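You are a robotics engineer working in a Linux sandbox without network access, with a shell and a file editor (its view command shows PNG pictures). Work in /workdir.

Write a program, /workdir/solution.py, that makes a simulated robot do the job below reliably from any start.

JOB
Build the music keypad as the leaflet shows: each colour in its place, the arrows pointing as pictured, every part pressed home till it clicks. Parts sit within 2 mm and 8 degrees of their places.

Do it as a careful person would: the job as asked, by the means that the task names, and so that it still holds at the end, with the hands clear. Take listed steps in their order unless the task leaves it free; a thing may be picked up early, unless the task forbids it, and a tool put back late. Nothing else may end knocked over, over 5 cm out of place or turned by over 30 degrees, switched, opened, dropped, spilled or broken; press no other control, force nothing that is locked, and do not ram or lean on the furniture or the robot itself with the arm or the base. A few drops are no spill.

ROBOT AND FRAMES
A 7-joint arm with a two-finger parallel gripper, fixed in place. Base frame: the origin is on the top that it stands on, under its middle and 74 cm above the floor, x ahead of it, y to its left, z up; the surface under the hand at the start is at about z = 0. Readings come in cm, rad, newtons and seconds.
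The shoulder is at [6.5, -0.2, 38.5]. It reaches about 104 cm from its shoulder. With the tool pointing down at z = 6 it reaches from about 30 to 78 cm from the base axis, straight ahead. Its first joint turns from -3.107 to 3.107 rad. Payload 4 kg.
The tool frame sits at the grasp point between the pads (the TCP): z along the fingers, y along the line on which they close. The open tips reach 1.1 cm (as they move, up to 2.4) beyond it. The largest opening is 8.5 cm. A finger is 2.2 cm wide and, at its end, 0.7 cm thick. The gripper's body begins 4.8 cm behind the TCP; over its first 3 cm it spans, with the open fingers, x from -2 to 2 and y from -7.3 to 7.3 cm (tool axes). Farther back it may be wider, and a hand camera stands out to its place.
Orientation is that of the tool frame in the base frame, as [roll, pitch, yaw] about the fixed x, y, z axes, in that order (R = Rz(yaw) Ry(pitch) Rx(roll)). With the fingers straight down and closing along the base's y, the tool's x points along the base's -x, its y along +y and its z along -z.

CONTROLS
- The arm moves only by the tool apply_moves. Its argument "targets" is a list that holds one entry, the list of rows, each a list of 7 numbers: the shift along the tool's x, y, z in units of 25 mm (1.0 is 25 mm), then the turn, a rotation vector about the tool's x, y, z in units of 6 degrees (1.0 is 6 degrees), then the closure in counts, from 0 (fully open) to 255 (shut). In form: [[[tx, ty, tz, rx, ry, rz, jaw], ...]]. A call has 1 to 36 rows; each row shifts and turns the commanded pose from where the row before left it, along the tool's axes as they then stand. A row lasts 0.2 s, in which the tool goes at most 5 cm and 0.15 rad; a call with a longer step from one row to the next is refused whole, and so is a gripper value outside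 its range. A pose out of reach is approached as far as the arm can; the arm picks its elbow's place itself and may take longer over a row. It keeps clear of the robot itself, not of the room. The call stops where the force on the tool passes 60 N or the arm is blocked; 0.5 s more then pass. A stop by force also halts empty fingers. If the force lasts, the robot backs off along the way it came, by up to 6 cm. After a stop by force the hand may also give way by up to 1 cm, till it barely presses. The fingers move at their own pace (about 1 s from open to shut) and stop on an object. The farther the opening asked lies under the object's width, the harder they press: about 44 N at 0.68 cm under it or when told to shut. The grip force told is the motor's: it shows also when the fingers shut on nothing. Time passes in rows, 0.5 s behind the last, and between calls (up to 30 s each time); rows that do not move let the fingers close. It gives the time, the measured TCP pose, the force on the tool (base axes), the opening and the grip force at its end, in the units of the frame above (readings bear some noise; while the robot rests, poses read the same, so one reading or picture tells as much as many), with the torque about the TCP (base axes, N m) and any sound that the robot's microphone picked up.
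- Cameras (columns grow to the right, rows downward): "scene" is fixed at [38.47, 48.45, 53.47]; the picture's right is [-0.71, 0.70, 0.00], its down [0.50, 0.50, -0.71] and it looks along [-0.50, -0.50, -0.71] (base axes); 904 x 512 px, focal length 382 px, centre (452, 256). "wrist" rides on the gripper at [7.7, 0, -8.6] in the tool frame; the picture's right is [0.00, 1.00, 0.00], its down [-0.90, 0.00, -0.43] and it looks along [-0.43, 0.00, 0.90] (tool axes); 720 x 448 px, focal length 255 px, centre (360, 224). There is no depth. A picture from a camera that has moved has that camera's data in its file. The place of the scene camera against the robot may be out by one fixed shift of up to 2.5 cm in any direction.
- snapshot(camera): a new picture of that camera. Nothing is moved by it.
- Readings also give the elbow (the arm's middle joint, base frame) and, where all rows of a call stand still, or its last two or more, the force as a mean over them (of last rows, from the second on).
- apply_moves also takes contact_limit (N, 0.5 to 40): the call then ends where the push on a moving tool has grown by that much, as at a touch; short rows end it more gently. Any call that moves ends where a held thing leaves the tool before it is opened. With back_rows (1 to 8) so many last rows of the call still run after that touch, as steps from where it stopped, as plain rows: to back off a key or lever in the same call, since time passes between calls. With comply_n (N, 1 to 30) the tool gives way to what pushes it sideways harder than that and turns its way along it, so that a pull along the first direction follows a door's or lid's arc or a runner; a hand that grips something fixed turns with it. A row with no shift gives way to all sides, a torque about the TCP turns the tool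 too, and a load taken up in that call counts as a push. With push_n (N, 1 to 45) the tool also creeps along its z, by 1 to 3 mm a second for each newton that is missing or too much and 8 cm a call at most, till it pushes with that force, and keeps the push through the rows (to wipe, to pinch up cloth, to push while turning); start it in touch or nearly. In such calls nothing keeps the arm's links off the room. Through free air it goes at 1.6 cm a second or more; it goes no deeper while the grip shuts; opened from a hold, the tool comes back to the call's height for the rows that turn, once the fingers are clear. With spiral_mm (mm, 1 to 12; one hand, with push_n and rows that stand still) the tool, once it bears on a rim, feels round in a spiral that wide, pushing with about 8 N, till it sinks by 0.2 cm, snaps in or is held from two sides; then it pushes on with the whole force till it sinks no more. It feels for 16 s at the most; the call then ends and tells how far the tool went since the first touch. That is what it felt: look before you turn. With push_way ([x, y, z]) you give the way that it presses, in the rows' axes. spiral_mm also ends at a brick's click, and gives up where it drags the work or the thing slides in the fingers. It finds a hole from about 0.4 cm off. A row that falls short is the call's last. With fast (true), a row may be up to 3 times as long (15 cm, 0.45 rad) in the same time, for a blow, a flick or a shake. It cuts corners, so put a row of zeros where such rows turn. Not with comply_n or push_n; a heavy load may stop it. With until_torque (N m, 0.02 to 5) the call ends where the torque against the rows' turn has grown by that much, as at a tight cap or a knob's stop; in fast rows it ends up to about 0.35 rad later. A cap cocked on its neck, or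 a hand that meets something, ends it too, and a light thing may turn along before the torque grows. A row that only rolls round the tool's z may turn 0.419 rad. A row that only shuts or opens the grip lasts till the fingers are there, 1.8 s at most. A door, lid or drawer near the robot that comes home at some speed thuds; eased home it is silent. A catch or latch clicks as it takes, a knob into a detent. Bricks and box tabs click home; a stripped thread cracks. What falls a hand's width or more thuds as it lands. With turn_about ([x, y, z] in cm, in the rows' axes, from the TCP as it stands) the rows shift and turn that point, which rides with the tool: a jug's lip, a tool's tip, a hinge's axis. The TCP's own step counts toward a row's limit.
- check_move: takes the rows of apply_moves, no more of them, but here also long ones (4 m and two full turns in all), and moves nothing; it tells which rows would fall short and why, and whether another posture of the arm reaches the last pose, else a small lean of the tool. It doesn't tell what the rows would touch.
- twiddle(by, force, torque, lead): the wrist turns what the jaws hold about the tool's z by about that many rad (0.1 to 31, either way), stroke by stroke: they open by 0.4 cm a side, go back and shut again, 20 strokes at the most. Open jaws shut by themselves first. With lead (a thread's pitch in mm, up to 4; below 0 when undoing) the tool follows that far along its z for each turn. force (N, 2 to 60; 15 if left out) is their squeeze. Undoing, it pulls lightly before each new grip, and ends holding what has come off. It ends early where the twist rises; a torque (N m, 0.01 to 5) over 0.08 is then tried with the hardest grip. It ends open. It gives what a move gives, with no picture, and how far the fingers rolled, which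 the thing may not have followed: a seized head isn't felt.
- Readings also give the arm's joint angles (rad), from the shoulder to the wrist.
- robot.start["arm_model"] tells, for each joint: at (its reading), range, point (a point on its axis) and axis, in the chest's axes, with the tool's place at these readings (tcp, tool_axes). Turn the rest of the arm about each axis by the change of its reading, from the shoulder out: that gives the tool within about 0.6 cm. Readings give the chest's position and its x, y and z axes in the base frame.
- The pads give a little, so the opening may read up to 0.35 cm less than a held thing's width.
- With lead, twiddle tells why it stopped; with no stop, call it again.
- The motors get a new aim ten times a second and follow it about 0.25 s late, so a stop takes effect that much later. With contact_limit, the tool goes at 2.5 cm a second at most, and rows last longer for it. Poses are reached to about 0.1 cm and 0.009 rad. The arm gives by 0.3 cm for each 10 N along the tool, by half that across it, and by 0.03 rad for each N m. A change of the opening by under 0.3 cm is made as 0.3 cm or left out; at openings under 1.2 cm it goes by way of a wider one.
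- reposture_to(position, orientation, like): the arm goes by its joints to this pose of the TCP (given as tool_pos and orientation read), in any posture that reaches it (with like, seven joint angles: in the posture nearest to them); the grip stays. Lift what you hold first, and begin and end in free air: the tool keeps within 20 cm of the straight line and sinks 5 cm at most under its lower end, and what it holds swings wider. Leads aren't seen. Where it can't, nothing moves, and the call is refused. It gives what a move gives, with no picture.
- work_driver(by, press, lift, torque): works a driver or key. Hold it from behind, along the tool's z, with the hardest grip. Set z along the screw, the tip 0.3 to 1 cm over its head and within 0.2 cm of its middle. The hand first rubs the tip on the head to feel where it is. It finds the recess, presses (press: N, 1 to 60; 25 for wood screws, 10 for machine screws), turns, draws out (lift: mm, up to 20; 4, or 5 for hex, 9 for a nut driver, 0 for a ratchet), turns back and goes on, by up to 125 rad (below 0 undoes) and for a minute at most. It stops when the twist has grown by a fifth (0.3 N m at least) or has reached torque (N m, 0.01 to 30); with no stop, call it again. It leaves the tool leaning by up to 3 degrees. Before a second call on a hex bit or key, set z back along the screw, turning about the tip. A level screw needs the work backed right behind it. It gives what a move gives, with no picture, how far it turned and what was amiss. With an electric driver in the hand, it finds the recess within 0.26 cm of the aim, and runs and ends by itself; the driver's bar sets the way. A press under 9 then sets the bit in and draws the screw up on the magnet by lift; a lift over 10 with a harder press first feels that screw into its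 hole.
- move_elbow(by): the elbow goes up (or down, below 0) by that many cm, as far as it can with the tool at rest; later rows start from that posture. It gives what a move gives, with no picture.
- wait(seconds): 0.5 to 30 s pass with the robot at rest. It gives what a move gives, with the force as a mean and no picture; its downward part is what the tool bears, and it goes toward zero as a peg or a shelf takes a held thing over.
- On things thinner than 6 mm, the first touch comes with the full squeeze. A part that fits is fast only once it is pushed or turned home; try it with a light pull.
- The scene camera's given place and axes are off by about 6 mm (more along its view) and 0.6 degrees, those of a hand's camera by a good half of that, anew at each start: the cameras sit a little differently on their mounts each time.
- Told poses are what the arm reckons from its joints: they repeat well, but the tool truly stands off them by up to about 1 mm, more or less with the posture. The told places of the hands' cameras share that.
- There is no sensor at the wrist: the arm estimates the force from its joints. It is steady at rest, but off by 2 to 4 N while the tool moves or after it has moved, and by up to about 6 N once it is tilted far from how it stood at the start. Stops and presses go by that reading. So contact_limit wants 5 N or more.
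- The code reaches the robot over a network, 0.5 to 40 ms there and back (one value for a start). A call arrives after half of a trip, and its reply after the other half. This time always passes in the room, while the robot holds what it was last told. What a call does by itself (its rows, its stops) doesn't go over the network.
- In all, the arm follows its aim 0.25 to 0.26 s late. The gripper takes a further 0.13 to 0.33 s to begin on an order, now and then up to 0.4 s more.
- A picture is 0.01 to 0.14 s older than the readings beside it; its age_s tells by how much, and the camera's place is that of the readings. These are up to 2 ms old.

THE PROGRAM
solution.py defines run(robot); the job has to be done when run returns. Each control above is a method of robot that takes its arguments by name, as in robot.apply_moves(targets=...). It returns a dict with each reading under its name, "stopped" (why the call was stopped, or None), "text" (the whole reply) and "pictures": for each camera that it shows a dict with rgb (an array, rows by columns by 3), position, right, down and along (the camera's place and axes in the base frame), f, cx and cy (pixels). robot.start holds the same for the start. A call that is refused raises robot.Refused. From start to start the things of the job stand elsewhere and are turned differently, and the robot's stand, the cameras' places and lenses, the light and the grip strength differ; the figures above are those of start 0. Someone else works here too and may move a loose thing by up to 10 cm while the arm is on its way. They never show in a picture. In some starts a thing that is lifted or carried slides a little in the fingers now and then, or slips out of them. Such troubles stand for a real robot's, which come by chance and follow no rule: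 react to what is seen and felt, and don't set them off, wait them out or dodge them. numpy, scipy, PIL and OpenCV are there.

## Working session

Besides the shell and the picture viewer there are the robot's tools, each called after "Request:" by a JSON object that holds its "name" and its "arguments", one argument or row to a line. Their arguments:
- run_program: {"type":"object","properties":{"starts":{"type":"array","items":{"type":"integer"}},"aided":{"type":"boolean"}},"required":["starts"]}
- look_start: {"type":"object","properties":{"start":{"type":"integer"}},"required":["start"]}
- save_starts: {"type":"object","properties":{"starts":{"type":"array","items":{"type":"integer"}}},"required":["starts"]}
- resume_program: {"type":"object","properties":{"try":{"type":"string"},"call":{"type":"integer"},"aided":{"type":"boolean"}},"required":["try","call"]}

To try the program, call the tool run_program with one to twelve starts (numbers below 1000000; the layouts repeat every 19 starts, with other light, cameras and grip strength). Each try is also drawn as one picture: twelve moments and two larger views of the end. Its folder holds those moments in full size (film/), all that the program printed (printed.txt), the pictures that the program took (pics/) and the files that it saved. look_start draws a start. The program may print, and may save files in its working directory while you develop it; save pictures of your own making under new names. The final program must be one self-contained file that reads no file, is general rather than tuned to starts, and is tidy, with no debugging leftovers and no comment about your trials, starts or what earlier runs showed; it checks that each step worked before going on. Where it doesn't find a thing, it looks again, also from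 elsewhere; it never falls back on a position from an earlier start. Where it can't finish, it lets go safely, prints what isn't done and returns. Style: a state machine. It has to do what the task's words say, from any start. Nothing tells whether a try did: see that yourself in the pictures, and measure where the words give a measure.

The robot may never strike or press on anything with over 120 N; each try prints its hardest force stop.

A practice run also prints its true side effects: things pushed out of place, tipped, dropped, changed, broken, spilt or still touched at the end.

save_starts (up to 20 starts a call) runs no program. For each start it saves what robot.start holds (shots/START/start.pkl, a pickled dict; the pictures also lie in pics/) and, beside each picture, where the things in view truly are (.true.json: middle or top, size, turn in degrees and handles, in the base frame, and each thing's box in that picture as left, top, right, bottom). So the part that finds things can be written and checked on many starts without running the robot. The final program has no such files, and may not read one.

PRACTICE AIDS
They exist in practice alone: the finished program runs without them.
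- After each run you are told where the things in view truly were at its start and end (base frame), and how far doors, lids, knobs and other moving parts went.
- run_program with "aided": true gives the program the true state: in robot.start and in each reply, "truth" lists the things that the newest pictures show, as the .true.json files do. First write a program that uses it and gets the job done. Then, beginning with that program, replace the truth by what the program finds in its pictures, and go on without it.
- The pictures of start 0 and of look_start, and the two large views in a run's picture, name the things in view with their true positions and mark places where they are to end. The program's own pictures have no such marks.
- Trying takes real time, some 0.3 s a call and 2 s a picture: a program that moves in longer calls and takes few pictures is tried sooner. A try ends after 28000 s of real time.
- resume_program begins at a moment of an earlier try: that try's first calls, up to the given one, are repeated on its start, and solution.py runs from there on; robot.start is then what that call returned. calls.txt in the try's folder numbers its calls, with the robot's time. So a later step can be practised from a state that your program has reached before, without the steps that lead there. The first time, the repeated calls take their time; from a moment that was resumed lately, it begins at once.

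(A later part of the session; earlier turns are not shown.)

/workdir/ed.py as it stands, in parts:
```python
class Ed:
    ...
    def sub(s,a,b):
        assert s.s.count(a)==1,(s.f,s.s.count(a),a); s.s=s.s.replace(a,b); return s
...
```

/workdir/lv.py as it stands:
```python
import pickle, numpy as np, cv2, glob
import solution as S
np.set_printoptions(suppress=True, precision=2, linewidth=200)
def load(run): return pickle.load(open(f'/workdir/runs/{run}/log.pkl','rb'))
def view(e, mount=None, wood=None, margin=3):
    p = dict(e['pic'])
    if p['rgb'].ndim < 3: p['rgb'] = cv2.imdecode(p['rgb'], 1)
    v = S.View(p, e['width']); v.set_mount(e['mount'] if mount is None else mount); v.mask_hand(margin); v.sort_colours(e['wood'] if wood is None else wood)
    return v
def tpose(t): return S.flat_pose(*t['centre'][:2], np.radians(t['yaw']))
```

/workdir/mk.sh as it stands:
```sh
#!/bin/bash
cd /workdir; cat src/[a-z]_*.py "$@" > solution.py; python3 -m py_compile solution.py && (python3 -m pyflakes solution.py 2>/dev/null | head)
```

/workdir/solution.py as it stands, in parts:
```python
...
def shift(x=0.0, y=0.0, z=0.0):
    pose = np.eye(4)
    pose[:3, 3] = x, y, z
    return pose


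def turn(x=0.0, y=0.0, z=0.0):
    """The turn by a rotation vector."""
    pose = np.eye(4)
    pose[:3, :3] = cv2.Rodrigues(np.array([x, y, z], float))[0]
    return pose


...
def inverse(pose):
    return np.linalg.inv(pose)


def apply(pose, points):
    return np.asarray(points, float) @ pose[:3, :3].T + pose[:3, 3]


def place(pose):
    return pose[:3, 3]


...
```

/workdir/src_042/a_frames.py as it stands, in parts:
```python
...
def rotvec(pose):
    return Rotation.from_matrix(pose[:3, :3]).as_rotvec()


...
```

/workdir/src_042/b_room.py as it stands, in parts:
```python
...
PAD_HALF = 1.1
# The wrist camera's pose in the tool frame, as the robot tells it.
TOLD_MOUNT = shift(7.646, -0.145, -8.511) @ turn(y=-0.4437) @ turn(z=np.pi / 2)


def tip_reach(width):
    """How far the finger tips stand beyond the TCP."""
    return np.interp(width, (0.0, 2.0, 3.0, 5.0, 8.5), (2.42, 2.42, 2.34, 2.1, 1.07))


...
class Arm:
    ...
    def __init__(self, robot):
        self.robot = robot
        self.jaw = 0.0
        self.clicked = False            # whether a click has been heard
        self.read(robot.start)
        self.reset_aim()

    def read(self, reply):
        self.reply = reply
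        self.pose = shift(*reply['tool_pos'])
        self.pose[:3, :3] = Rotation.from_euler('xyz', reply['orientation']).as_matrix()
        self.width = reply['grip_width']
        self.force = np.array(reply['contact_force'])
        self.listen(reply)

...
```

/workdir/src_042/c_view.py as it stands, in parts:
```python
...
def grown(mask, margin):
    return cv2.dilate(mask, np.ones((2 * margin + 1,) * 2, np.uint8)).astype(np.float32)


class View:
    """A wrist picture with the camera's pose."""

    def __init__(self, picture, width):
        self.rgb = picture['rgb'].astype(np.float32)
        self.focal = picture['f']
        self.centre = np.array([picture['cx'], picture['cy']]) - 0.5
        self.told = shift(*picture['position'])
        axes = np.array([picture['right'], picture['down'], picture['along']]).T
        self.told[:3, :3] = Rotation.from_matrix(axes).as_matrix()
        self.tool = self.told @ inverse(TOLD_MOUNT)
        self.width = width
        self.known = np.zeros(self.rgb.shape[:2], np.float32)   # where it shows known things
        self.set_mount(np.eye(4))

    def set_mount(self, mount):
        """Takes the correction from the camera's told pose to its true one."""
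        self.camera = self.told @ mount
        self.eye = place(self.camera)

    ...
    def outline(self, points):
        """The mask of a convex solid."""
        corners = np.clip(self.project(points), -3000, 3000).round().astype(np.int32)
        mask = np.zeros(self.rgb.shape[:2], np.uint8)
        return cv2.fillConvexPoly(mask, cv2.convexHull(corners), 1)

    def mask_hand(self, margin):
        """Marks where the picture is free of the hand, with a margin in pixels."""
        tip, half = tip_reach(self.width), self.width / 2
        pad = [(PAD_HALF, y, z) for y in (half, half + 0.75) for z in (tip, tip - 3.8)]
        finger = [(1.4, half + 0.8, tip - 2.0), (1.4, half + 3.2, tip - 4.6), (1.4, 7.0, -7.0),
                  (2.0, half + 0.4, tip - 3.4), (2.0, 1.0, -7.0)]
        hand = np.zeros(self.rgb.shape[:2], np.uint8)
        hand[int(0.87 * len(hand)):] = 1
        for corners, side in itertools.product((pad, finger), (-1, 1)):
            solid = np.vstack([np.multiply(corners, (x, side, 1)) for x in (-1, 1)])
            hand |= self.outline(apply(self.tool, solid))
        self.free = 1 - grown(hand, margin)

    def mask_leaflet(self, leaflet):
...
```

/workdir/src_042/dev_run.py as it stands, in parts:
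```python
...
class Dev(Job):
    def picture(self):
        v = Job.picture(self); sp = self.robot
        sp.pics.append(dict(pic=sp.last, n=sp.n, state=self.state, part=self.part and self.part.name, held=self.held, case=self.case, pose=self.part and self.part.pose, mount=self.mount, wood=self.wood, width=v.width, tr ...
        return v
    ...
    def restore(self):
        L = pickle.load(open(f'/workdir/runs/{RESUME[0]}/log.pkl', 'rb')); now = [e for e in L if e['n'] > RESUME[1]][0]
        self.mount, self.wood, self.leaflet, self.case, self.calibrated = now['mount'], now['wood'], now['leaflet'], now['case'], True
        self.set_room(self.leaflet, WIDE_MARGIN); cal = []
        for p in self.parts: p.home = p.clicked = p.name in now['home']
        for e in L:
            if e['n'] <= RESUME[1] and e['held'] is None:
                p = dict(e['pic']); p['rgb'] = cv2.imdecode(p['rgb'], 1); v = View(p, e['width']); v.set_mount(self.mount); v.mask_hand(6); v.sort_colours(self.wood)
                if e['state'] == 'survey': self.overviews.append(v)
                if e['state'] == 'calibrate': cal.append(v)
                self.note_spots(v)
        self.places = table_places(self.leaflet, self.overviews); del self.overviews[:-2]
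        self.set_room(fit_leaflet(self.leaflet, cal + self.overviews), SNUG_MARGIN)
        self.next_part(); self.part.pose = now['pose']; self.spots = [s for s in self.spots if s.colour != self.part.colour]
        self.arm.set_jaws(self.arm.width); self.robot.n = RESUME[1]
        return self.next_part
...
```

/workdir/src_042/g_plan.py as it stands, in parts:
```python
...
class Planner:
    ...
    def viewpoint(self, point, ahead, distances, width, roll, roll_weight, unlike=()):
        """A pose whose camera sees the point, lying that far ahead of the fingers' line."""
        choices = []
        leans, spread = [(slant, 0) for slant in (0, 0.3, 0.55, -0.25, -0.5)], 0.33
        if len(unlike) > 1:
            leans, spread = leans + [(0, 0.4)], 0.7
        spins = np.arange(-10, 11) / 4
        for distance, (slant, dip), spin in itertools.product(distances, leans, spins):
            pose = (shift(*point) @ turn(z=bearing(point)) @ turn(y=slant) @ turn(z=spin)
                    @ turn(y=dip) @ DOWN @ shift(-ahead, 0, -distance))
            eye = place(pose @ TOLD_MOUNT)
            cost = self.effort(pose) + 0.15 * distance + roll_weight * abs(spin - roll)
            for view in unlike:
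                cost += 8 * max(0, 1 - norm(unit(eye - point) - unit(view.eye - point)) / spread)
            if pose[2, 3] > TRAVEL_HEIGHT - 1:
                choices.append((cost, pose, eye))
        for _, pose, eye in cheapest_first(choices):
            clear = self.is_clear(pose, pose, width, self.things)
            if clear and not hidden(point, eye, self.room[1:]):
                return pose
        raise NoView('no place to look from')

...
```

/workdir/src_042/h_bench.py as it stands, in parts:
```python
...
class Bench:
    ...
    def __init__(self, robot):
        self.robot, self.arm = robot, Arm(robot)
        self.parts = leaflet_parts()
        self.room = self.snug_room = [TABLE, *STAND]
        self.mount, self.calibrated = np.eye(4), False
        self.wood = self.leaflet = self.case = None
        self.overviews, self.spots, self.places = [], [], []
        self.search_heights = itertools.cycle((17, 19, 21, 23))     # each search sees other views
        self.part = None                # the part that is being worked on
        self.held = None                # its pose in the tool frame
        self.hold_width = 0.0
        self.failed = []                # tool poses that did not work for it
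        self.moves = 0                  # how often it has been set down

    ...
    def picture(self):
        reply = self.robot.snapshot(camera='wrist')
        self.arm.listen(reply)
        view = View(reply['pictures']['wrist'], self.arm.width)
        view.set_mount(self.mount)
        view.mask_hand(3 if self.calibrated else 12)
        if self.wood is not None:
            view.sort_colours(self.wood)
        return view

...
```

```bash
cd /workdir && cat src/e_shape.py; cat chk.py
```

```text
# ------------------------------------------------------------------- shapes and how they fit

OWN, DARK, PALE = 1, 2, 3               # paints; a pale face takes on the colour of what it faces
BODY, PRINT, FAINT = 0, 1, 2            # groups of edges


@dataclass
class Solid:
    """A convex solid between two rings."""
    low: np.ndarray
    high: np.ndarray
    faces: list
    normals: np.ndarray
    offsets: np.ndarray
    paint: int


class Shape:
    """Solids stacked along z, with points along the edges that a camera can see."""

    def __init__(self, spacing):
        self.spacing = spacing
        self.solids, self.marks = [], []
        self.corners = np.zeros((0, 3))
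        # For each point: its place, its direction, two normals, and (crease, outline, group).
        self.edges = np.zeros((0, 5, 3))

    def add_edge(self, start, end, normals, crease, outline, group):
        count = max(1, round(norm(end - start) / self.spacing))
        for t in (np.arange(count) + 1) / (count + 1):
            row = [start + t * (end - start), unit(end - start), *normals, (crease, outline, group)]
            self.edges = np.r_[self.edges, [row]]

    def add_mark(self, corners, group=PRINT):
        """A flat outline on a top face."""
        self.marks.append(corners)
        for start, end in zip(corners, np.roll(corners, -1, 0)):
            self.add_edge(start, end, (UP, UP), 1.0, 1.0, group)

    def add_solid(self, low, high, paint, foot=1.0, top=1.0, crease=0.4, group=BODY):
        """A solid between two rings; foot, top and crease tell how well those edges show."""
        after = np.roll(np.arange(len(low)), -1)
        sides = unit(np.cross(low[after] - low, high - low))
        for one, other in enumerate(after):
            self.add_edge(low[one], low[other], (sides[one], -UP), crease * foot, foot, group)
            self.add_edge(high[one], high[other], (sides[one], UP), crease * top, top, group)
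            if high[0, 2] - low[0, 2] > 0.3:
                self.add_edge(low[other], high[other], sides[[one, other]], 0.0, 1.0, group)
        faces = [*np.stack([low, low[after], high[after], high], axis=1), low, high]
        normals = np.vstack([sides, -UP, UP])
        offsets = (normals * [face[0] for face in faces]).sum(1)
        self.solids.append(Solid(low, high, faces, normals, offsets, paint))
        self.corners = np.vstack([self.corners, low, high])

    def covers(self, points, eye, margin):
        """Which of the points (in the shape's own frame) it hides from the eye."""
        covered, way = np.zeros(len(points), bool), unit(eye - points)
        for solid in self.solids:
            slope = way @ solid.normals.T
            slope[abs(slope) < 1e-9] = 1e-9
            cut = (solid.offsets + margin - points @ solid.normals.T) / slope
            enter, leave = np.where(slope < 0, cut, 0).max(1), np.where(slope >= 0, cut, 99).min(1)
            covered |= leave > np.maximum(enter, 0)
        return covered

    def visible(self, pose, view, others=()):
        """The edge points that the view shows, with their weights."""
        eye = apply(inverse(pose), view.eye)
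        points = self.edges[:, 0]
        facing = (self.edges[:, 2:4] * (eye - points)[:, None]).sum(-1) > 0
        weight = np.choose(facing.sum(1), [0, self.edges[:, 4, 1], self.edges[:, 4, 0]])
        weight = weight * ~self.covers(points, eye, -0.02)
        for shape, there in others:
            into = inverse(there) @ pose
            weight = weight * ~shape.covers(apply(into, points), apply(into, eye), 0.08)
        weight = weight * (view.sample(view.free, view.project(apply(pose, points))) > 0.9)
        return self.edges[weight > 0], weight[weight > 0]

    def draw(self, pose, view, corner, size):
        """For a square cut from the view, the face that each pixel would show, and its paint."""
        image, paints = np.zeros((size, size), np.uint8), [0]
        eye = apply(inverse(pose), view.eye)

        def nearness(solid):
            return -abs(eye[2] - np.clip(eye[2], solid.low[0, 2], solid.high[0, 2]))

        for solid in sorted(self.solids, key=nearness):
            facing = solid.normals @ eye - solid.offsets
            skyward = unit(2 * facing[:, None] * solid.normals - eye) @ pose[2, :3] > 0.1
            for k in np.flatnonzero(facing > 0):
                pixels = (view.project(apply(pose, solid.faces[k])) - corner) * 16
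                cv2.fillConvexPoly(image, pixels.round().astype(np.int32), len(paints), shift=4)
                paints.append(OWN if solid.paint == PALE and skyward[k] else solid.paint)
        return image, np.array(paints)[image]


def case_shape():
    shape = Shape(0.4)
    body = [ring(SQUARE, CASE_HALF, z) for z in (0, CASE_TOP)]
    shaft = [ring(CIRCLE[::2], 0.3, z, (SHAFT, 0)) for z in (CASE_TOP, SHAFT_TOP - 0.1)]
    shape.add_solid(*body, DARK, foot=0.0, crease=0.8)
    shape.add_solid(*shaft, PALE, foot=0.0, group=FAINT)
    for screw in SQUARE * (5.7, 1.9):
        shape.add_mark(ring(CIRCLE[::2], 0.18, CASE_TOP + 0.02, screw))
    for x in SOCKETS:
        shape.add_mark(ring(SQUARE, 0.71, CASE_TOP, (x, 0)), FAINT)
    return shape


def switch_shape():
    shape = Shape(0.22)
    shape.add_solid(ring(CIRCLE[::2], 0.2, 0), ring(CIRCLE[::2], 0.2, 0.3), DARK, 0.0, 0.0)
    shape.add_solid(ring(SQUARE, 0.62, 0.3), ring(SQUARE, 0.695, 0.45), DARK, 0.3, 0.0)
    shape.add_solid(ring(SQUARE, 0.695, 0.45), ring(SQUARE, 0.695, 0.8), DARK, 0.0, 0.0)
    shape.add_solid(ring(SQUARE, 0.78, 0.8), ring(SQUARE, 0.78, 0.9), OWN)
    shape.add_solid(ring(SQUARE, 0.72, 0.9), ring(SQUARE, 0.56, 1.45), OWN, 0.0)
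    shape.add_solid(ring(SQUARE, 0.2, 1.45), ring(SQUARE, 0.2, 1.8), OWN, 0.0, 0.3)
    return shape


def cap_shape(icon, paint=OWN):
    shape = Shape(0.16)
    shape.add_solid(ring(SQUARE, 0.9, 0), ring(SQUARE, 0.7, CAP_TOP), paint, 0.7, 0.7)
    for outline in icon:
        shape.add_mark(ring(outline, 1, CAP_TOP))
    return shape


def knob_shape():
    shape = Shape(0.3)
    shape.add_solid(ring(CIRCLE, 1.1, 0), ring(CIRCLE, 1.1, KNOB_TOP), PALE, 0.5)
    return shape


CASE = case_shape()


def edge_profiles(view, pose, edges, reach):
    """How fast the colour changes across each edge point, up to reach pixels to either side."""
    pixels = view.project(apply(pose, edges[:, 0]))
    along = unit(view.project(apply(pose, edges[:, 0] + 0.01 * edges[:, 1])) - pixels)
    across = along[:, ::-1] * (-1, 1)
    offsets = np.arange(-reach - 2, reach + 2.01, 0.25)
    lines = pixels[:, None] + offsets[:, None] * across[:, None]
    colours = sum(view.sample(view.rgb, lines + k * along[:, None]) for k in (-0.8, 0, 0.8)) / 3
    change = norm(ndimage.gaussian_filter1d(np.sqrt(colours + 8) * 20, 2.0, axis=1, order=1)) * 4
    return pixels, across, offsets[7:-7], change[:, 7:-7]


def find_edges(view, pose, edges, reach):
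    """Where the picture has an edge near each point: pixels, normals, and how clear it is."""
    pixels, across, offsets, change = edge_profiles(view, pose, edges, reach)
    peaks = (change[:, 1:-1] >= change[:, :-2]) & (change[:, 1:-1] >= change[:, 2:])
    merit = peaks * np.sqrt(change[:, 1:-1]) * np.exp(-0.5 * (offsets[1:-1] / reach) ** 2)
    best, rows = merit.argmax(1) + 1, np.arange(len(edges))
    before, peak, after = (change[rows, best + k] for k in (-1, 0, 1))
    found = merit.max(1) > 0
    offset = offsets[best] + 0.125 * (before - after) / np.minimum(before - 2 * peak + after, -1e-6)
    return pixels + across * (offset * found)[:, None], across, found * ramp(peak, 6, 7)


def nudged(pose, change, pivot):
    """The pose shifted, and turned about a point of its own, along the axes of the room."""
    centre = apply(pose, pivot)
    return shift(*centre + change[:3]) @ turn(*change[3:]) @ shift(*-centre) @ pose


class Match:
    """A shape's edge points in sight, each paired with an edge of the picture near by."""

    def __init__(self, shape, pose, view, reach, others=()):
        self.view = view
        self.edges, self.weight = shape.visible(pose, view, others)
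        if len(self.edges) < 8:
            raise Trouble('too little is in sight')
        self.pixels, self.across, self.clear = find_edges(view, pose, self.edges, reach)

    def misses(self, pose):
        """By how many pixels the points miss their edges with the shape in that pose."""
        pixels = self.view.project(apply(pose, self.edges[:, 0]))
        return ((pixels - self.pixels) * self.across).sum(1)

    def residuals(self, pose, reach):
        """The misses, weighted so that faint edges and outliers count for little."""
        gaps, scale = self.misses(pose) * self.weight * self.clear, max(0.35, reach / 4)
        return np.sign(gaps) * scale * np.sqrt(np.log1p((gaps / scale) ** 2))


def support(shape, pose, view, others=(), group=BODY):
    """The share of a group of the shape's edges in sight that the picture bears out."""
    match = Match(shape, pose, view, 1.5, others)
    met = match.clear * np.exp(-0.5 * (match.misses(pose) / 0.7) ** 2)
    chosen = match.edges[:, 4, 2] == group
    return np.average(met, weights=match.weight * chosen) if chosen.sum() >= 8 else 0.0


def fit(shape, pose, views, slack, reaches, others=(), axes=np.eye(3)):
    """Moves the pose till the shape's edges lie on those of the views.

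    Slack tells how far it may be off: along and about the three axes.
    """
    pivot, slack = shape.edges[:, 0].mean(0), np.array(slack)
    loose = slack > 0

    def moved(values):
        change = np.zeros(6)
        change[loose] = values * slack[loose]
        return nudged(pose, (change.reshape(2, 3) @ axes.T).ravel(), pivot)

    def residuals(values):
        there = moved(values)
        return np.concatenate([match.residuals(there, reach) for match in matches] + [values])

    values = np.zeros(loose.sum())
    for reach in reaches:
        matches = [Match(shape, moved(values), view, reach, others) for view in views]
        values = least_squares(residuals, values, method='lm', xtol=1e-4, ftol=1e-4).x
    return moved(values)


def fit_case(pose, view, others=(), reaches=(5, 3, 2, 1.5), rise=0.1, height=0.0):
    """The case's pose near the given one, and whether its outline and screws are there."""
    level = shift(z=height) @ flat_pose(*place(pose)[:2], heading(pose))
    pose = fit(CASE, level, [view], (3, 3, rise, 0, 0, 0.5), reaches, others)
    outline, screws = (support(CASE, pose, view, others, group) for group in (BODY, PRINT))
    return pose, outline > 0.58 and screws > 0.38


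def solve_mount(views, poses):
    """The camera's true mount, the case's pose, and how far each view of it still disagrees."""
    slack = np.r_[[0.4] * 3, [0.008] * 3, 3, 3, 0.5]
    start = shift(*np.mean([place(pose)[:2] for pose in poses], axis=0)) @ turn(z=heading(poses[0]))

    def solved(values):
        change = values * slack
        mount = shift(*change[:3]) @ turn(*change[3:6])
        for view in views:
            view.set_mount(mount)
        return mount, start @ flat_pose(*change[6:])

    def residuals(values):
        case = solved(values)[1]
        return np.concatenate([match.residuals(case, reach) for match in matches] + [values])

    values = np.zeros(9)
    for reach in (12, 2, 1.5, 1.5):
        matches = [Match(CASE, pose, view, min(reach, 2)) for view, pose in zip(views, poses)]
        values = least_squares(residuals, values, method='lm', xtol=1e-4, ftol=1e-4).x
        mount, case = solved(values)
        poses = [fit_case(case, view, reaches=(2, 1.5))[0] for view in views]
    return mount, case, [apart(case, pose)[0] for pose in poses]
import ast,builtins,sys,symtable,re
src=open('solution.py').read();t=symtable.symtable(src,'s','exec')
G={s.get_name() for s in t.get_symbols() if s.is_assigned() or s.is_imported()}|set(dir(builtins));used=set()
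def walk(x):
    for s in x.get_symbols():
        if s.is_referenced() and s.is_global():
            used.add(s.get_name())
            if s.get_name() not in G: print('undefined',x.get_name(),s.get_name())
        if x.get_type()=='function' and s.is_local() and not s.is_referenced() and s.get_name() not in('_','.0','self') and len(re.findall(r'\b'+s.get_name()+r'\b',src))<2: print('unused local',x.get_name(),s.get_name())
        if x.get_type()=='function' and s.is_local() and s.get_name() in G-set(dir(builtins))-{'_'}: print('shadow',x.get_name(),s.get_name())
    for c in x.get_children(): walk(c)
walk(t);print('unused',G-set(dir(builtins))-used)
T=ast.parse(src);st={n.attr for n in ast.walk(T) if isinstance(n,ast.Attribute) and isinstance(n.ctx,ast.Store)};ld={n.attr for n in ast.walk(T) if isinstance(n,ast.Attribute) and isinstance(n.ctx,ast.Load)}
me={f.name for c in ast.walk(T) if isinstance(c,ast.ClassDef) for f in c.body if isinstance(f,ast.FunctionDef)};fl={f.target.id for c in ast.walk(T) if isinstance(c,ast.ClassDef) for f in c.body if isinstance(f,ast.AnnAssign)}
print('never read',(st|me|fl)-ld)
print('unknown',{n.attr for n in ast.walk(T) if isinstance(n,ast.Attribute) and ast.unparse(n.value) in('self','arm','self.arm','part','self.part','view','plan','planner','match')}-st-me-fl)
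```

```bash
cd /workdir && cat > e_.py <<'E'
from ed import Ed
with Ed('b_room.py') as e:
    e.sub('''# The wrist camera's pose in the tool frame, as the robot tells it.
TOLD_MOUNT = shift(7.646, -0.145, -8.511) @ turn(y=-0.4437) @ turn(z=np.pi / 2)
''', '''EYE = (7.65, -0.15, -8.5)               # about where the wrist camera sits, in the tool frame
''')
with Ed('g_plan.py') as e:
    e.sub('eye = place(pose @ TOLD_MOUNT)', 'eye = apply(pose, EYE)')
with Ed('c_view.py') as e:
    e.sub('def __init__(self, picture, width):', 'def __init__(self, picture):')
    e.sub('''        self.tool = self.told @ inverse(TOLD_MOUNT)
        self.width = width
''', '')
    e.sub('''    def mask_hand(self, margin):
        """Marks where the picture is free of the hand, with a margin in pixels."""
        tip, half = tip_reach(self.width), self.width / 2
''', '''    def set_hand(self, tool, width, margin):
        """Takes the hand's pose and marks where the picture is free of it, by some pixels."""
        tip, half = tip_reach(width), width / 2
''')
    e.sub('''            hand |= self.outline(apply(self.tool, solid))
        self.free = 1 - grown(hand, margin)
''', '''            hand |= self.outline(apply(tool, solid))
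        self.tool, self.free = tool, 1 - grown(hand, margin)
''')
with Ed('h_bench.py') as e:
    e.sub('''        self.mount, self.calibrated = np.eye(4), False
''', '''        self.mount, self.calibrated = np.eye(4), False
        self.tool_readings = []         # the tool's pose in the told camera frame, at each picture
''')
    e.sub('''        view = View(reply['pictures']['wrist'], self.arm.width)
        view.set_mount(self.mount)
        view.mask_hand(3 if self.calibrated else 12)
''', '''        view = View(reply['pictures']['wrist'])
        view.set_mount(self.mount)
        self.tool_readings.append(inverse(view.told) @ self.arm.pose)
        tool = view.told @ np.median(self.tool_readings, axis=0)
        view.set_hand(tool, self.arm.width, 3 if self.calibrated else 12)
''')
with Ed('dev_run.py') as e:
    e.sub('width=v.width,', 'width=self.arm.width, tool=v.tool, read=self.arm.pose,')
    e.sub("v = View(p, e['width']); v.set_mount(self.mount); v.mask_hand(6);", "v = View(p); v.set_mount(self.mount); v.set_hand(e['tool'], e['width'], 6);")
E
python3 e_.py && python3 - <<'E'
s=open('/workdir/lv.py').read()
s=s.replace("v = S.View(p, e['width']);","v = S.View(p);").replace("v.mask_hand(margin);","v.set_hand(e.get('tool', v.told @ S.inverse(TM)), e['width'], margin);").replace("def load","TM = S.shift(7.646, -0.145, -8.511) @ S.turn(y=-0.4437) @ S.turn(z=np.pi / 2)\ndef load",1)
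open('/workdir/lv.py','w').write(s)
E
./mk.sh && python3 chk.py && diff solution.py solution_042.py; ./mk.sh src/dev_run.py
```

```text
shadow wrap angle
shadow ring outline
shadow add_edge outline
shadow cap_shape outline
shadow fit_case outline
shadow turning_grip angle
shadow leads_on angle
shadow case_in outline
unused {'run'}
never read set()
unknown set()
128c128,129
< EYE = (7.65, -0.15, -8.5)               # about where the wrist camera sits, in the tool frame
---
> # The wrist camera's pose in the tool frame, as the robot tells it.
> TOLD_MOUNT = shift(7.646, -0.145, -8.511) @ turn(y=-0.4437) @ turn(z=np.pi / 2)
435c436
<     def __init__(self, picture):
---
>     def __init__(self, picture, width):
441a443,444
>         self.tool = self.told @ inverse(TOLD_MOUNT)
>         self.width = width
475,477c478,480
<     def set_hand(self, tool, width, margin):
<         """Takes the hand's pose and marks where the picture is free of it, by some pixels."""
<         tip, half = tip_reach(width), width / 2
---
>     def mask_hand(self, margin):
>         """Marks where the picture is free of the hand, with a margin in pixels."""
>         tip, half = tip_reach(self.width), self.width / 2
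485,486c488,489
<             hand |= self.outline(apply(tool, solid))
<         self.tool, self.free = tool, 1 - grown(hand, margin)
---
>             hand |= self.outline(apply(self.tool, solid))
>         self.free = 1 - grown(hand, margin)
1296c1299
<             eye = apply(pose, EYE)
---
>             eye = place(pose @ TOLD_MOUNT)
1443d1445
<         self.tool_readings = []         # the tool's pose in the told camera frame, at each picture
1514c1516
<         view = View(reply['pictures']['wrist'])
---
>         view = View(reply['pictures']['wrist'], self.arm.width)
1516,1518c1518
<         self.tool_readings.append(inverse(view.told) @ self.arm.pose)
<         tool = view.told @ np.median(self.tool_readings, axis=0)
<         view.set_hand(tool, self.arm.width, 3 if self.calibrated else 12)
---
>         view.mask_hand(3 if self.calibrated else 12)
```

Request:
{"name": "run_program", "arguments": {
  "starts": [229,43,400],
  "aided": true
}}

```text
start 229: the program ran to its end; ended at 494 s after 338 calls; force stops 0; side effects: none; picture: runs/049_start229/film.png
truly, at the start (base frame, cm): keypad case middle [71.8, 16.2, 1.4], turned 154.0 degrees; blue key switch middle [58.1, 33.4, 0.9], turned 76.0 degrees; teal key cap middle [61.5, 1.7, 0.5], turned -19.0 degrees; red key switch middle [54.9, 23.4, 0.9], turned -151.0 degrees; white key cap middle [62.1, 21.5, 0.5], turned -98.0 degrees; yellow key switch middle [59.6, 17.5, 0.9], turned -15.0 degrees; pink key cap middle [46.1, 17.0, 0.5], turned -74.0 degrees; green key switch middle [50.8, 32.6, 0.9], turned -72.0 degrees; orange key cap middle [67.9, 31.0, 0.5], turned -132.0 degrees; volume knob middle [58.0, 11.9, 0.8], turned -11.0 degrees; keypad leaflet middle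 [37.3, 38.7, 13.3], turned 37.0 degrees
truly, at the end (base frame, cm): keypad case middle [68.7, 7.0, 1.4], turned 126.0 degrees; teal key cap middle [71.1, 3.7, 2.9], turned 126.0 degrees; white key cap middle [70.0, 5.2, 2.9], turned 126.0 degrees; pink key cap middle [68.9, 6.8, 2.9], turned 36.0 degrees; orange key cap middle [67.8, 8.3, 2.9], turned 126.0 degrees; volume knob middle [66.2, 10.6, 2.5], turned 106.0 degrees; switch holder middle [40.7, 10.1, 0.4], turned 40.0 degrees; keypad leaflet middle [37.3, 38.7, 13.3], turned 37.0 degrees
carry: the green switch slipped out
insert: the pink cap slid in the fingers
The keypad is built.
{'green switch set down': 1, 'pink cap set down': 1} calls 338 pics 83 t 493.5 cpu 42 maxf 27 MB 382

start 43: the program ran to its end; ended at 401 s after 297 calls; force stops 0; side effects: none; picture: runs/049_start43/film.png
truly, at the start (base frame, cm): keypad case middle [26.5, 22.4, 1.4], turned -7.0 degrees; blue key switch middle [25.2, 14.3, 0.9], turned 113.0 degrees; teal key cap middle [45.6, 2.0, 0.5], turned -27.0 degrees; red key switch middle [36.8, 22.9, 0.9], turned 79.0 degrees; white key cap middle [38.8, 27.6, 0.5], turned -132.0 degrees; yellow key switch middle [32.5, 11.2, 0.9], turned -111.0 degrees; pink key cap middle [16.4, 21.7, 0.5], turned -107.0 degrees; green key switch middle [16.0, 10.2, 0.9], turned -49.0 degrees; orange key cap middle [39.4, 37.3, 0.5], turned -68.0 degrees; volume knob middle [31.3, 32.8, 0.8], turned 13.0 degrees
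truly, at the end (base frame, cm): keypad case middle [26.4, 22.4, 1.4], turned -8.0 degrees; teal key cap middle [22.4, 22.9, 2.9], turned -8.0 degrees; white key cap middle [24.3, 22.6, 2.9], turned -8.0 degrees; pink key cap middle [26.1, 22.4, 2.9], turned 172.0 degrees; orange key cap middle [28.0, 22.1, 2.9], turned -8.0 degrees; volume knob middle [30.8, 21.8, 2.5], turned -39.0 degrees; switch holder middle [5.0, 18.7, 0.4], turned 5.0 degrees; keypad leaflet middle [8.2, 47.2, 13.3], turned 4.0 degrees
The keypad is built.
{'green switch set down': 1} calls 297 pics 75 t 401.0 cpu 32 maxf 25 MB 328

start 400: the program ran to its end; ended at 378 s after 287 calls; force stops 0; side effects: none; picture: runs/049_start400/film.png
truly, at the start (base frame, cm): keypad case middle [71.8, 16.2, 1.4], turned 154.0 degrees; blue key switch middle [58.1, 33.4, 0.9], turned 76.0 degrees; teal key cap middle [61.5, 1.7, 0.5], turned -19.0 degrees; red key switch middle [54.9, 23.4, 0.9], turned -151.0 degrees; white key cap middle [62.1, 21.5, 0.5], turned -98.0 degrees; yellow key switch middle [59.6, 17.5, 0.9], turned -15.0 degrees; pink key cap middle [46.1, 17.0, 0.5], turned -74.0 degrees; green key switch middle [50.8, 32.6, 0.9], turned -72.0 degrees; orange key cap middle [67.9, 31.0, 0.5], turned -132.0 degrees; volume knob middle [58.0, 11.9, 0.8], turned -11.0 degrees; keypad leaflet middle [37.3, 38.7, 13.3], turned 37.0 degrees; switch holder middle [40.7, 10.1, 0.4], turned 40.0 degrees
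truly, at the end (base frame, cm): keypad case middle [71.4, 16.2, 1.4], turned 155.0 degrees; teal key cap middle [75.2, 14.5, 2.9], turned 155.0 degrees; white key cap middle [73.4, 15.3, 2.9], turned 156.0 degrees; pink key cap middle [71.7, 16.1, 2.9], turned -115.0 degrees; orange key cap middle [70.0, 16.9, 2.9], turned 155.0 degrees; volume knob middle [67.4, 18.1, 2.5], turned -52.0 degrees; switch holder middle [40.7, 10.1, 0.4], turned 40.0 degrees; keypad leaflet middle [37.3, 38.7, 13.3], turned 37.0 degrees
The keypad is built.
{} calls 287 pics 69 t 377.6 cpu 27 maxf 32 MB 318
```

```bash
cd /workdir && for r in 229 43 400; do echo == $r; grep "mount\|inhand\|lost case" runs/049_start$r/log.txt; done; python3 - <<'E'
import lv, numpy as np, solution as S
np.set_printoptions(precision=3)
for r in (229,43,400):
    L=lv.load(f'049_start{r}')
    d=np.array([np.r_[S.place(S.inverse(e['tool'])@e['read']), S.rotvec(S.inverse(e['tool'])@e['read'])] for e in L])
    R=L[-1]['tool'][:3,:3]
    print(r, d.std(0), abs(d).max(0), abs(R.T@R-np.eye(3)).max())
E
```

```text
== 229
  mount [ 0.11  0.77 -0.1 ] [0.02 0.03 0.02 0.02 0.02] [68.5   6.96  0.  ]
  inhand False [-0.02 -0.02  0.  ] 0.78 w 1.55 1.55 true [-0.05 -0.06  0.01] 0
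  inhand False [-0.02 -0.02  0.  ] 0.88 w 1.55 1.55 true [ 0.03 -0.05  0.03] 1
  inhand False [-0.02 -0.01  0.  ] 0.87 w 1.55 1.55 true [ 0.04 -0.04  0.04] 1
  inhand False [-0.   -0.01 -0.  ] 0.9 w 1.55 1.55 true [-0.04 -0.03  0.05] 0
  inhand False [ 0.01 -0.01  0.  ] 0.76 w 1.65 1.65 true [ 0.    0.01 -0.08] 0
  inhand False [-0.02 -0.01  0.  ] 0.67 w 1.65 1.65 true [-0.    0.06  0.05] 0
  inhand True [ 0.05 -0.01 -0.  ] 0.85 w 1.73 1.65 true [-0.01  0.01 -0.11] 0
  inhand False [-0.02 -0.01  0.  ] 0.82 w 1.68 1.68 true [ 0.03 -0.03 -0.01] 0
  inhand False [-0.02 -0.01  0.  ] 0.9 w 1.68 1.68 true [0.06 0.02 0.01] 0
  inhand False [ 0.06 -0.01  0.  ] 0.81 w 2.15 2.15 true [-0.01  0.01 -0.03] 0
== 43
  mount [ 0.39  0.58 -0.25] [0.01 0.04 0.02 0.01 0.03 0.04] [26.47 22.33  0.  ]
  inhand False [ 0.01  0.03 -0.  ] 0.78 w 1.57 1.57 true [-0.02  0.06  0.01] 0
  inhand False [0.01 0.04 0.  ] 0.82 w 1.57 1.57 true [ 0.   -0.   -0.04] 0
  inhand False [-0.02  0.04  0.  ] 0.76 w 1.57 1.57 true [0.01 0.04 0.07] 0
  inhand False [-0.01  0.05  0.  ] 0.77 w 1.57 1.57 true [0.01 0.04 0.01] 0
  inhand False [-0.05  0.03  0.  ] 0.73 w 1.67 1.67 true [ 0.02 -0.04  0.05] 0
  inhand False [0.02 0.02 0.  ] 0.92 w 1.67 1.67 true [ 0.01 -0.05  0.01] 0
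  inhand False [0.03 0.03 0.  ] 0.87 w 1.67 1.67 true [ 0.    0.04 -0.  ] 0
  inhand False [ 0.02  0.03 -0.  ] 0.76 w 1.64 1.64 true [-0.04 -0.02 -0.07] 0
  inhand False [-0.01  0.02  0.  ] 0.77 w 2.16 2.16 true [-0.01  0.04 -0.02] 0
== 400
  mount [ 0.18  0.06 -0.14] [0.02 0.03 0.03 0.01 0.01 0.02] [71.62 16.17  0.  ]
  inhand False [-0.03 -0.04 -0.  ] 0.76 w 1.56 1.56 true [-0.12  0.04 -0.01] 1
  inhand False [-0.02 -0.04 -0.  ] 0.8 w 1.56 1.56 true [-0.11  0.06 -0.01] 0
  inhand False [-0.   -0.01  0.  ] 0.76 w 1.56 1.56 true [-0.11 -0.    0.03] 0
  inhand False [ 0.03 -0.02  0.  ] 0.77 w 1.56 1.56 true [-0.14  0.11  0.02] 2
  inhand False [ 0.02 -0.01 -0.  ] 0.86 w 1.64 1.64 true [ 0.1  -0.04  0.01] 0
  inhand False [ 0.01 -0.02  0.  ] 0.91 w 1.64 1.64 true [-0.15  0.   -0.04] 0
  inhand False [ 0.02 -0.02 -0.  ] 0.81 w 1.64 1.64 true [-0.19  0.04  0.02] 0
  inhand False [ 0.01 -0.02  0.  ] 0.86 w 1.64 1.64 true [-0.14  0.1   0.03] 0
  inhand False [ 0.05 -0.02  0.  ] 0.86 w 2.16 2.16 true [-0.14  0.09 -0.03] 0
  lost case [0.95 0.38]
229 [0.013 0.015 0.017 0.001 0.001 0.001] [0.033 0.057 0.048 0.002 0.002 0.002] 6.546726187894105e-05
43 [0.016 0.019 0.017 0.001 0.001 0.001] [0.041 0.064 0.049 0.002 0.003 0.001] 8.146464621372312e-05
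400 [0.016 0.017 0.015 0.001 0.001 0.001] [0.041 0.049 0.038 0.003 0.003 0.002] 4.6293100586449027e-05
```

View /workdir/runs/049_start229/film.png

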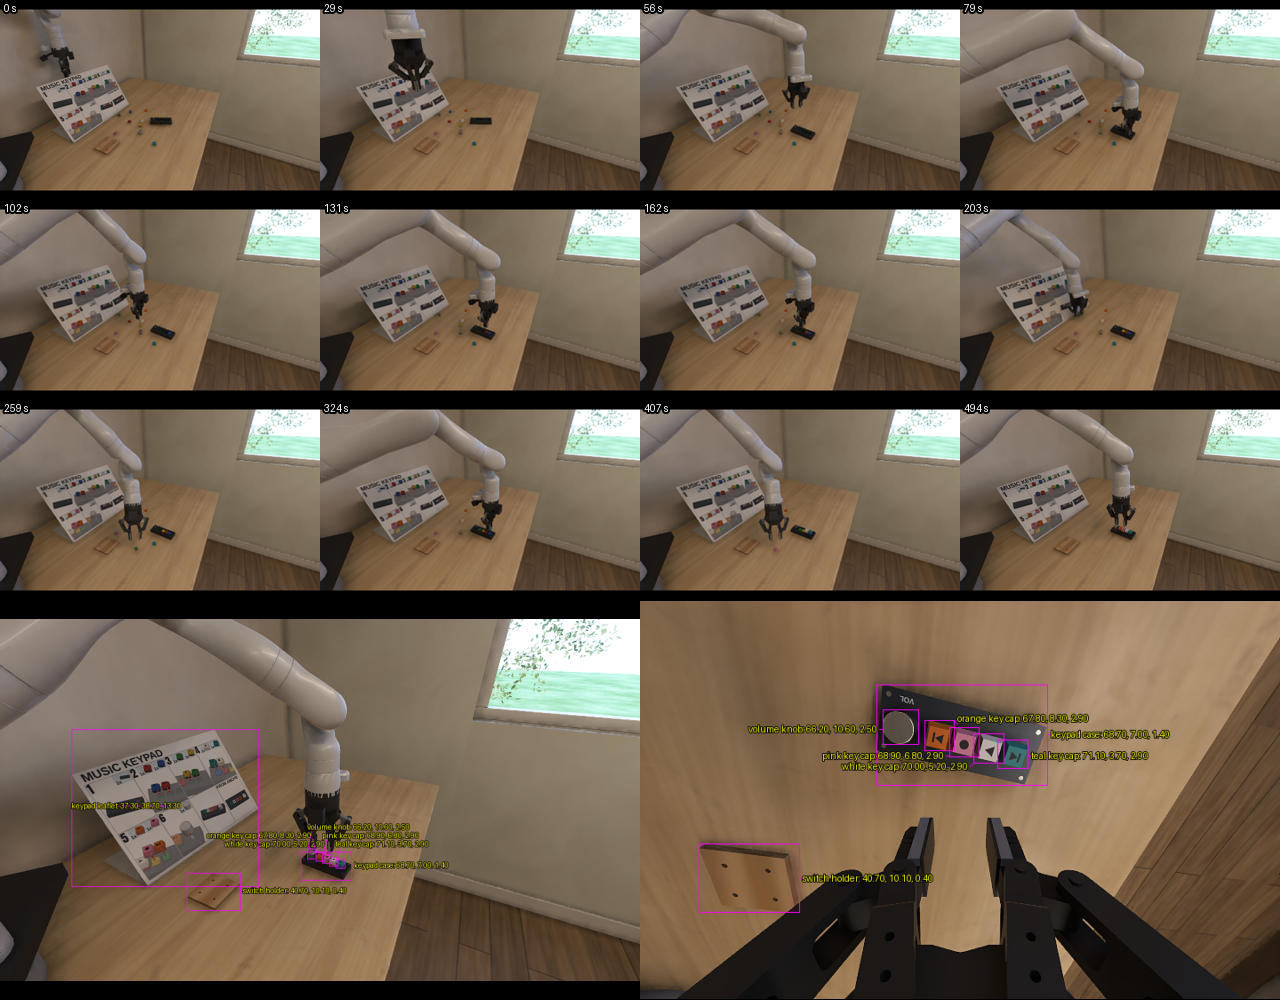

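```bash
cd /workdir && ./mk.sh && python3 chk.py | grep -v shadow; awk 'length>100' solution.py | wc -l; grep -n "truth\|pickle\|open(\|log(" solution.py | grep -v "np.log"; cp solution.py solution_050.py; rm -rf src_050; cp -r src src_050; md5sum solution.py; wc -l solution.py
```

```text
unused {'run'}
never read set()
unknown set()
0
1ce3bf507608a05406e20dd5f258b412  solution.py
2113 solution.py
```

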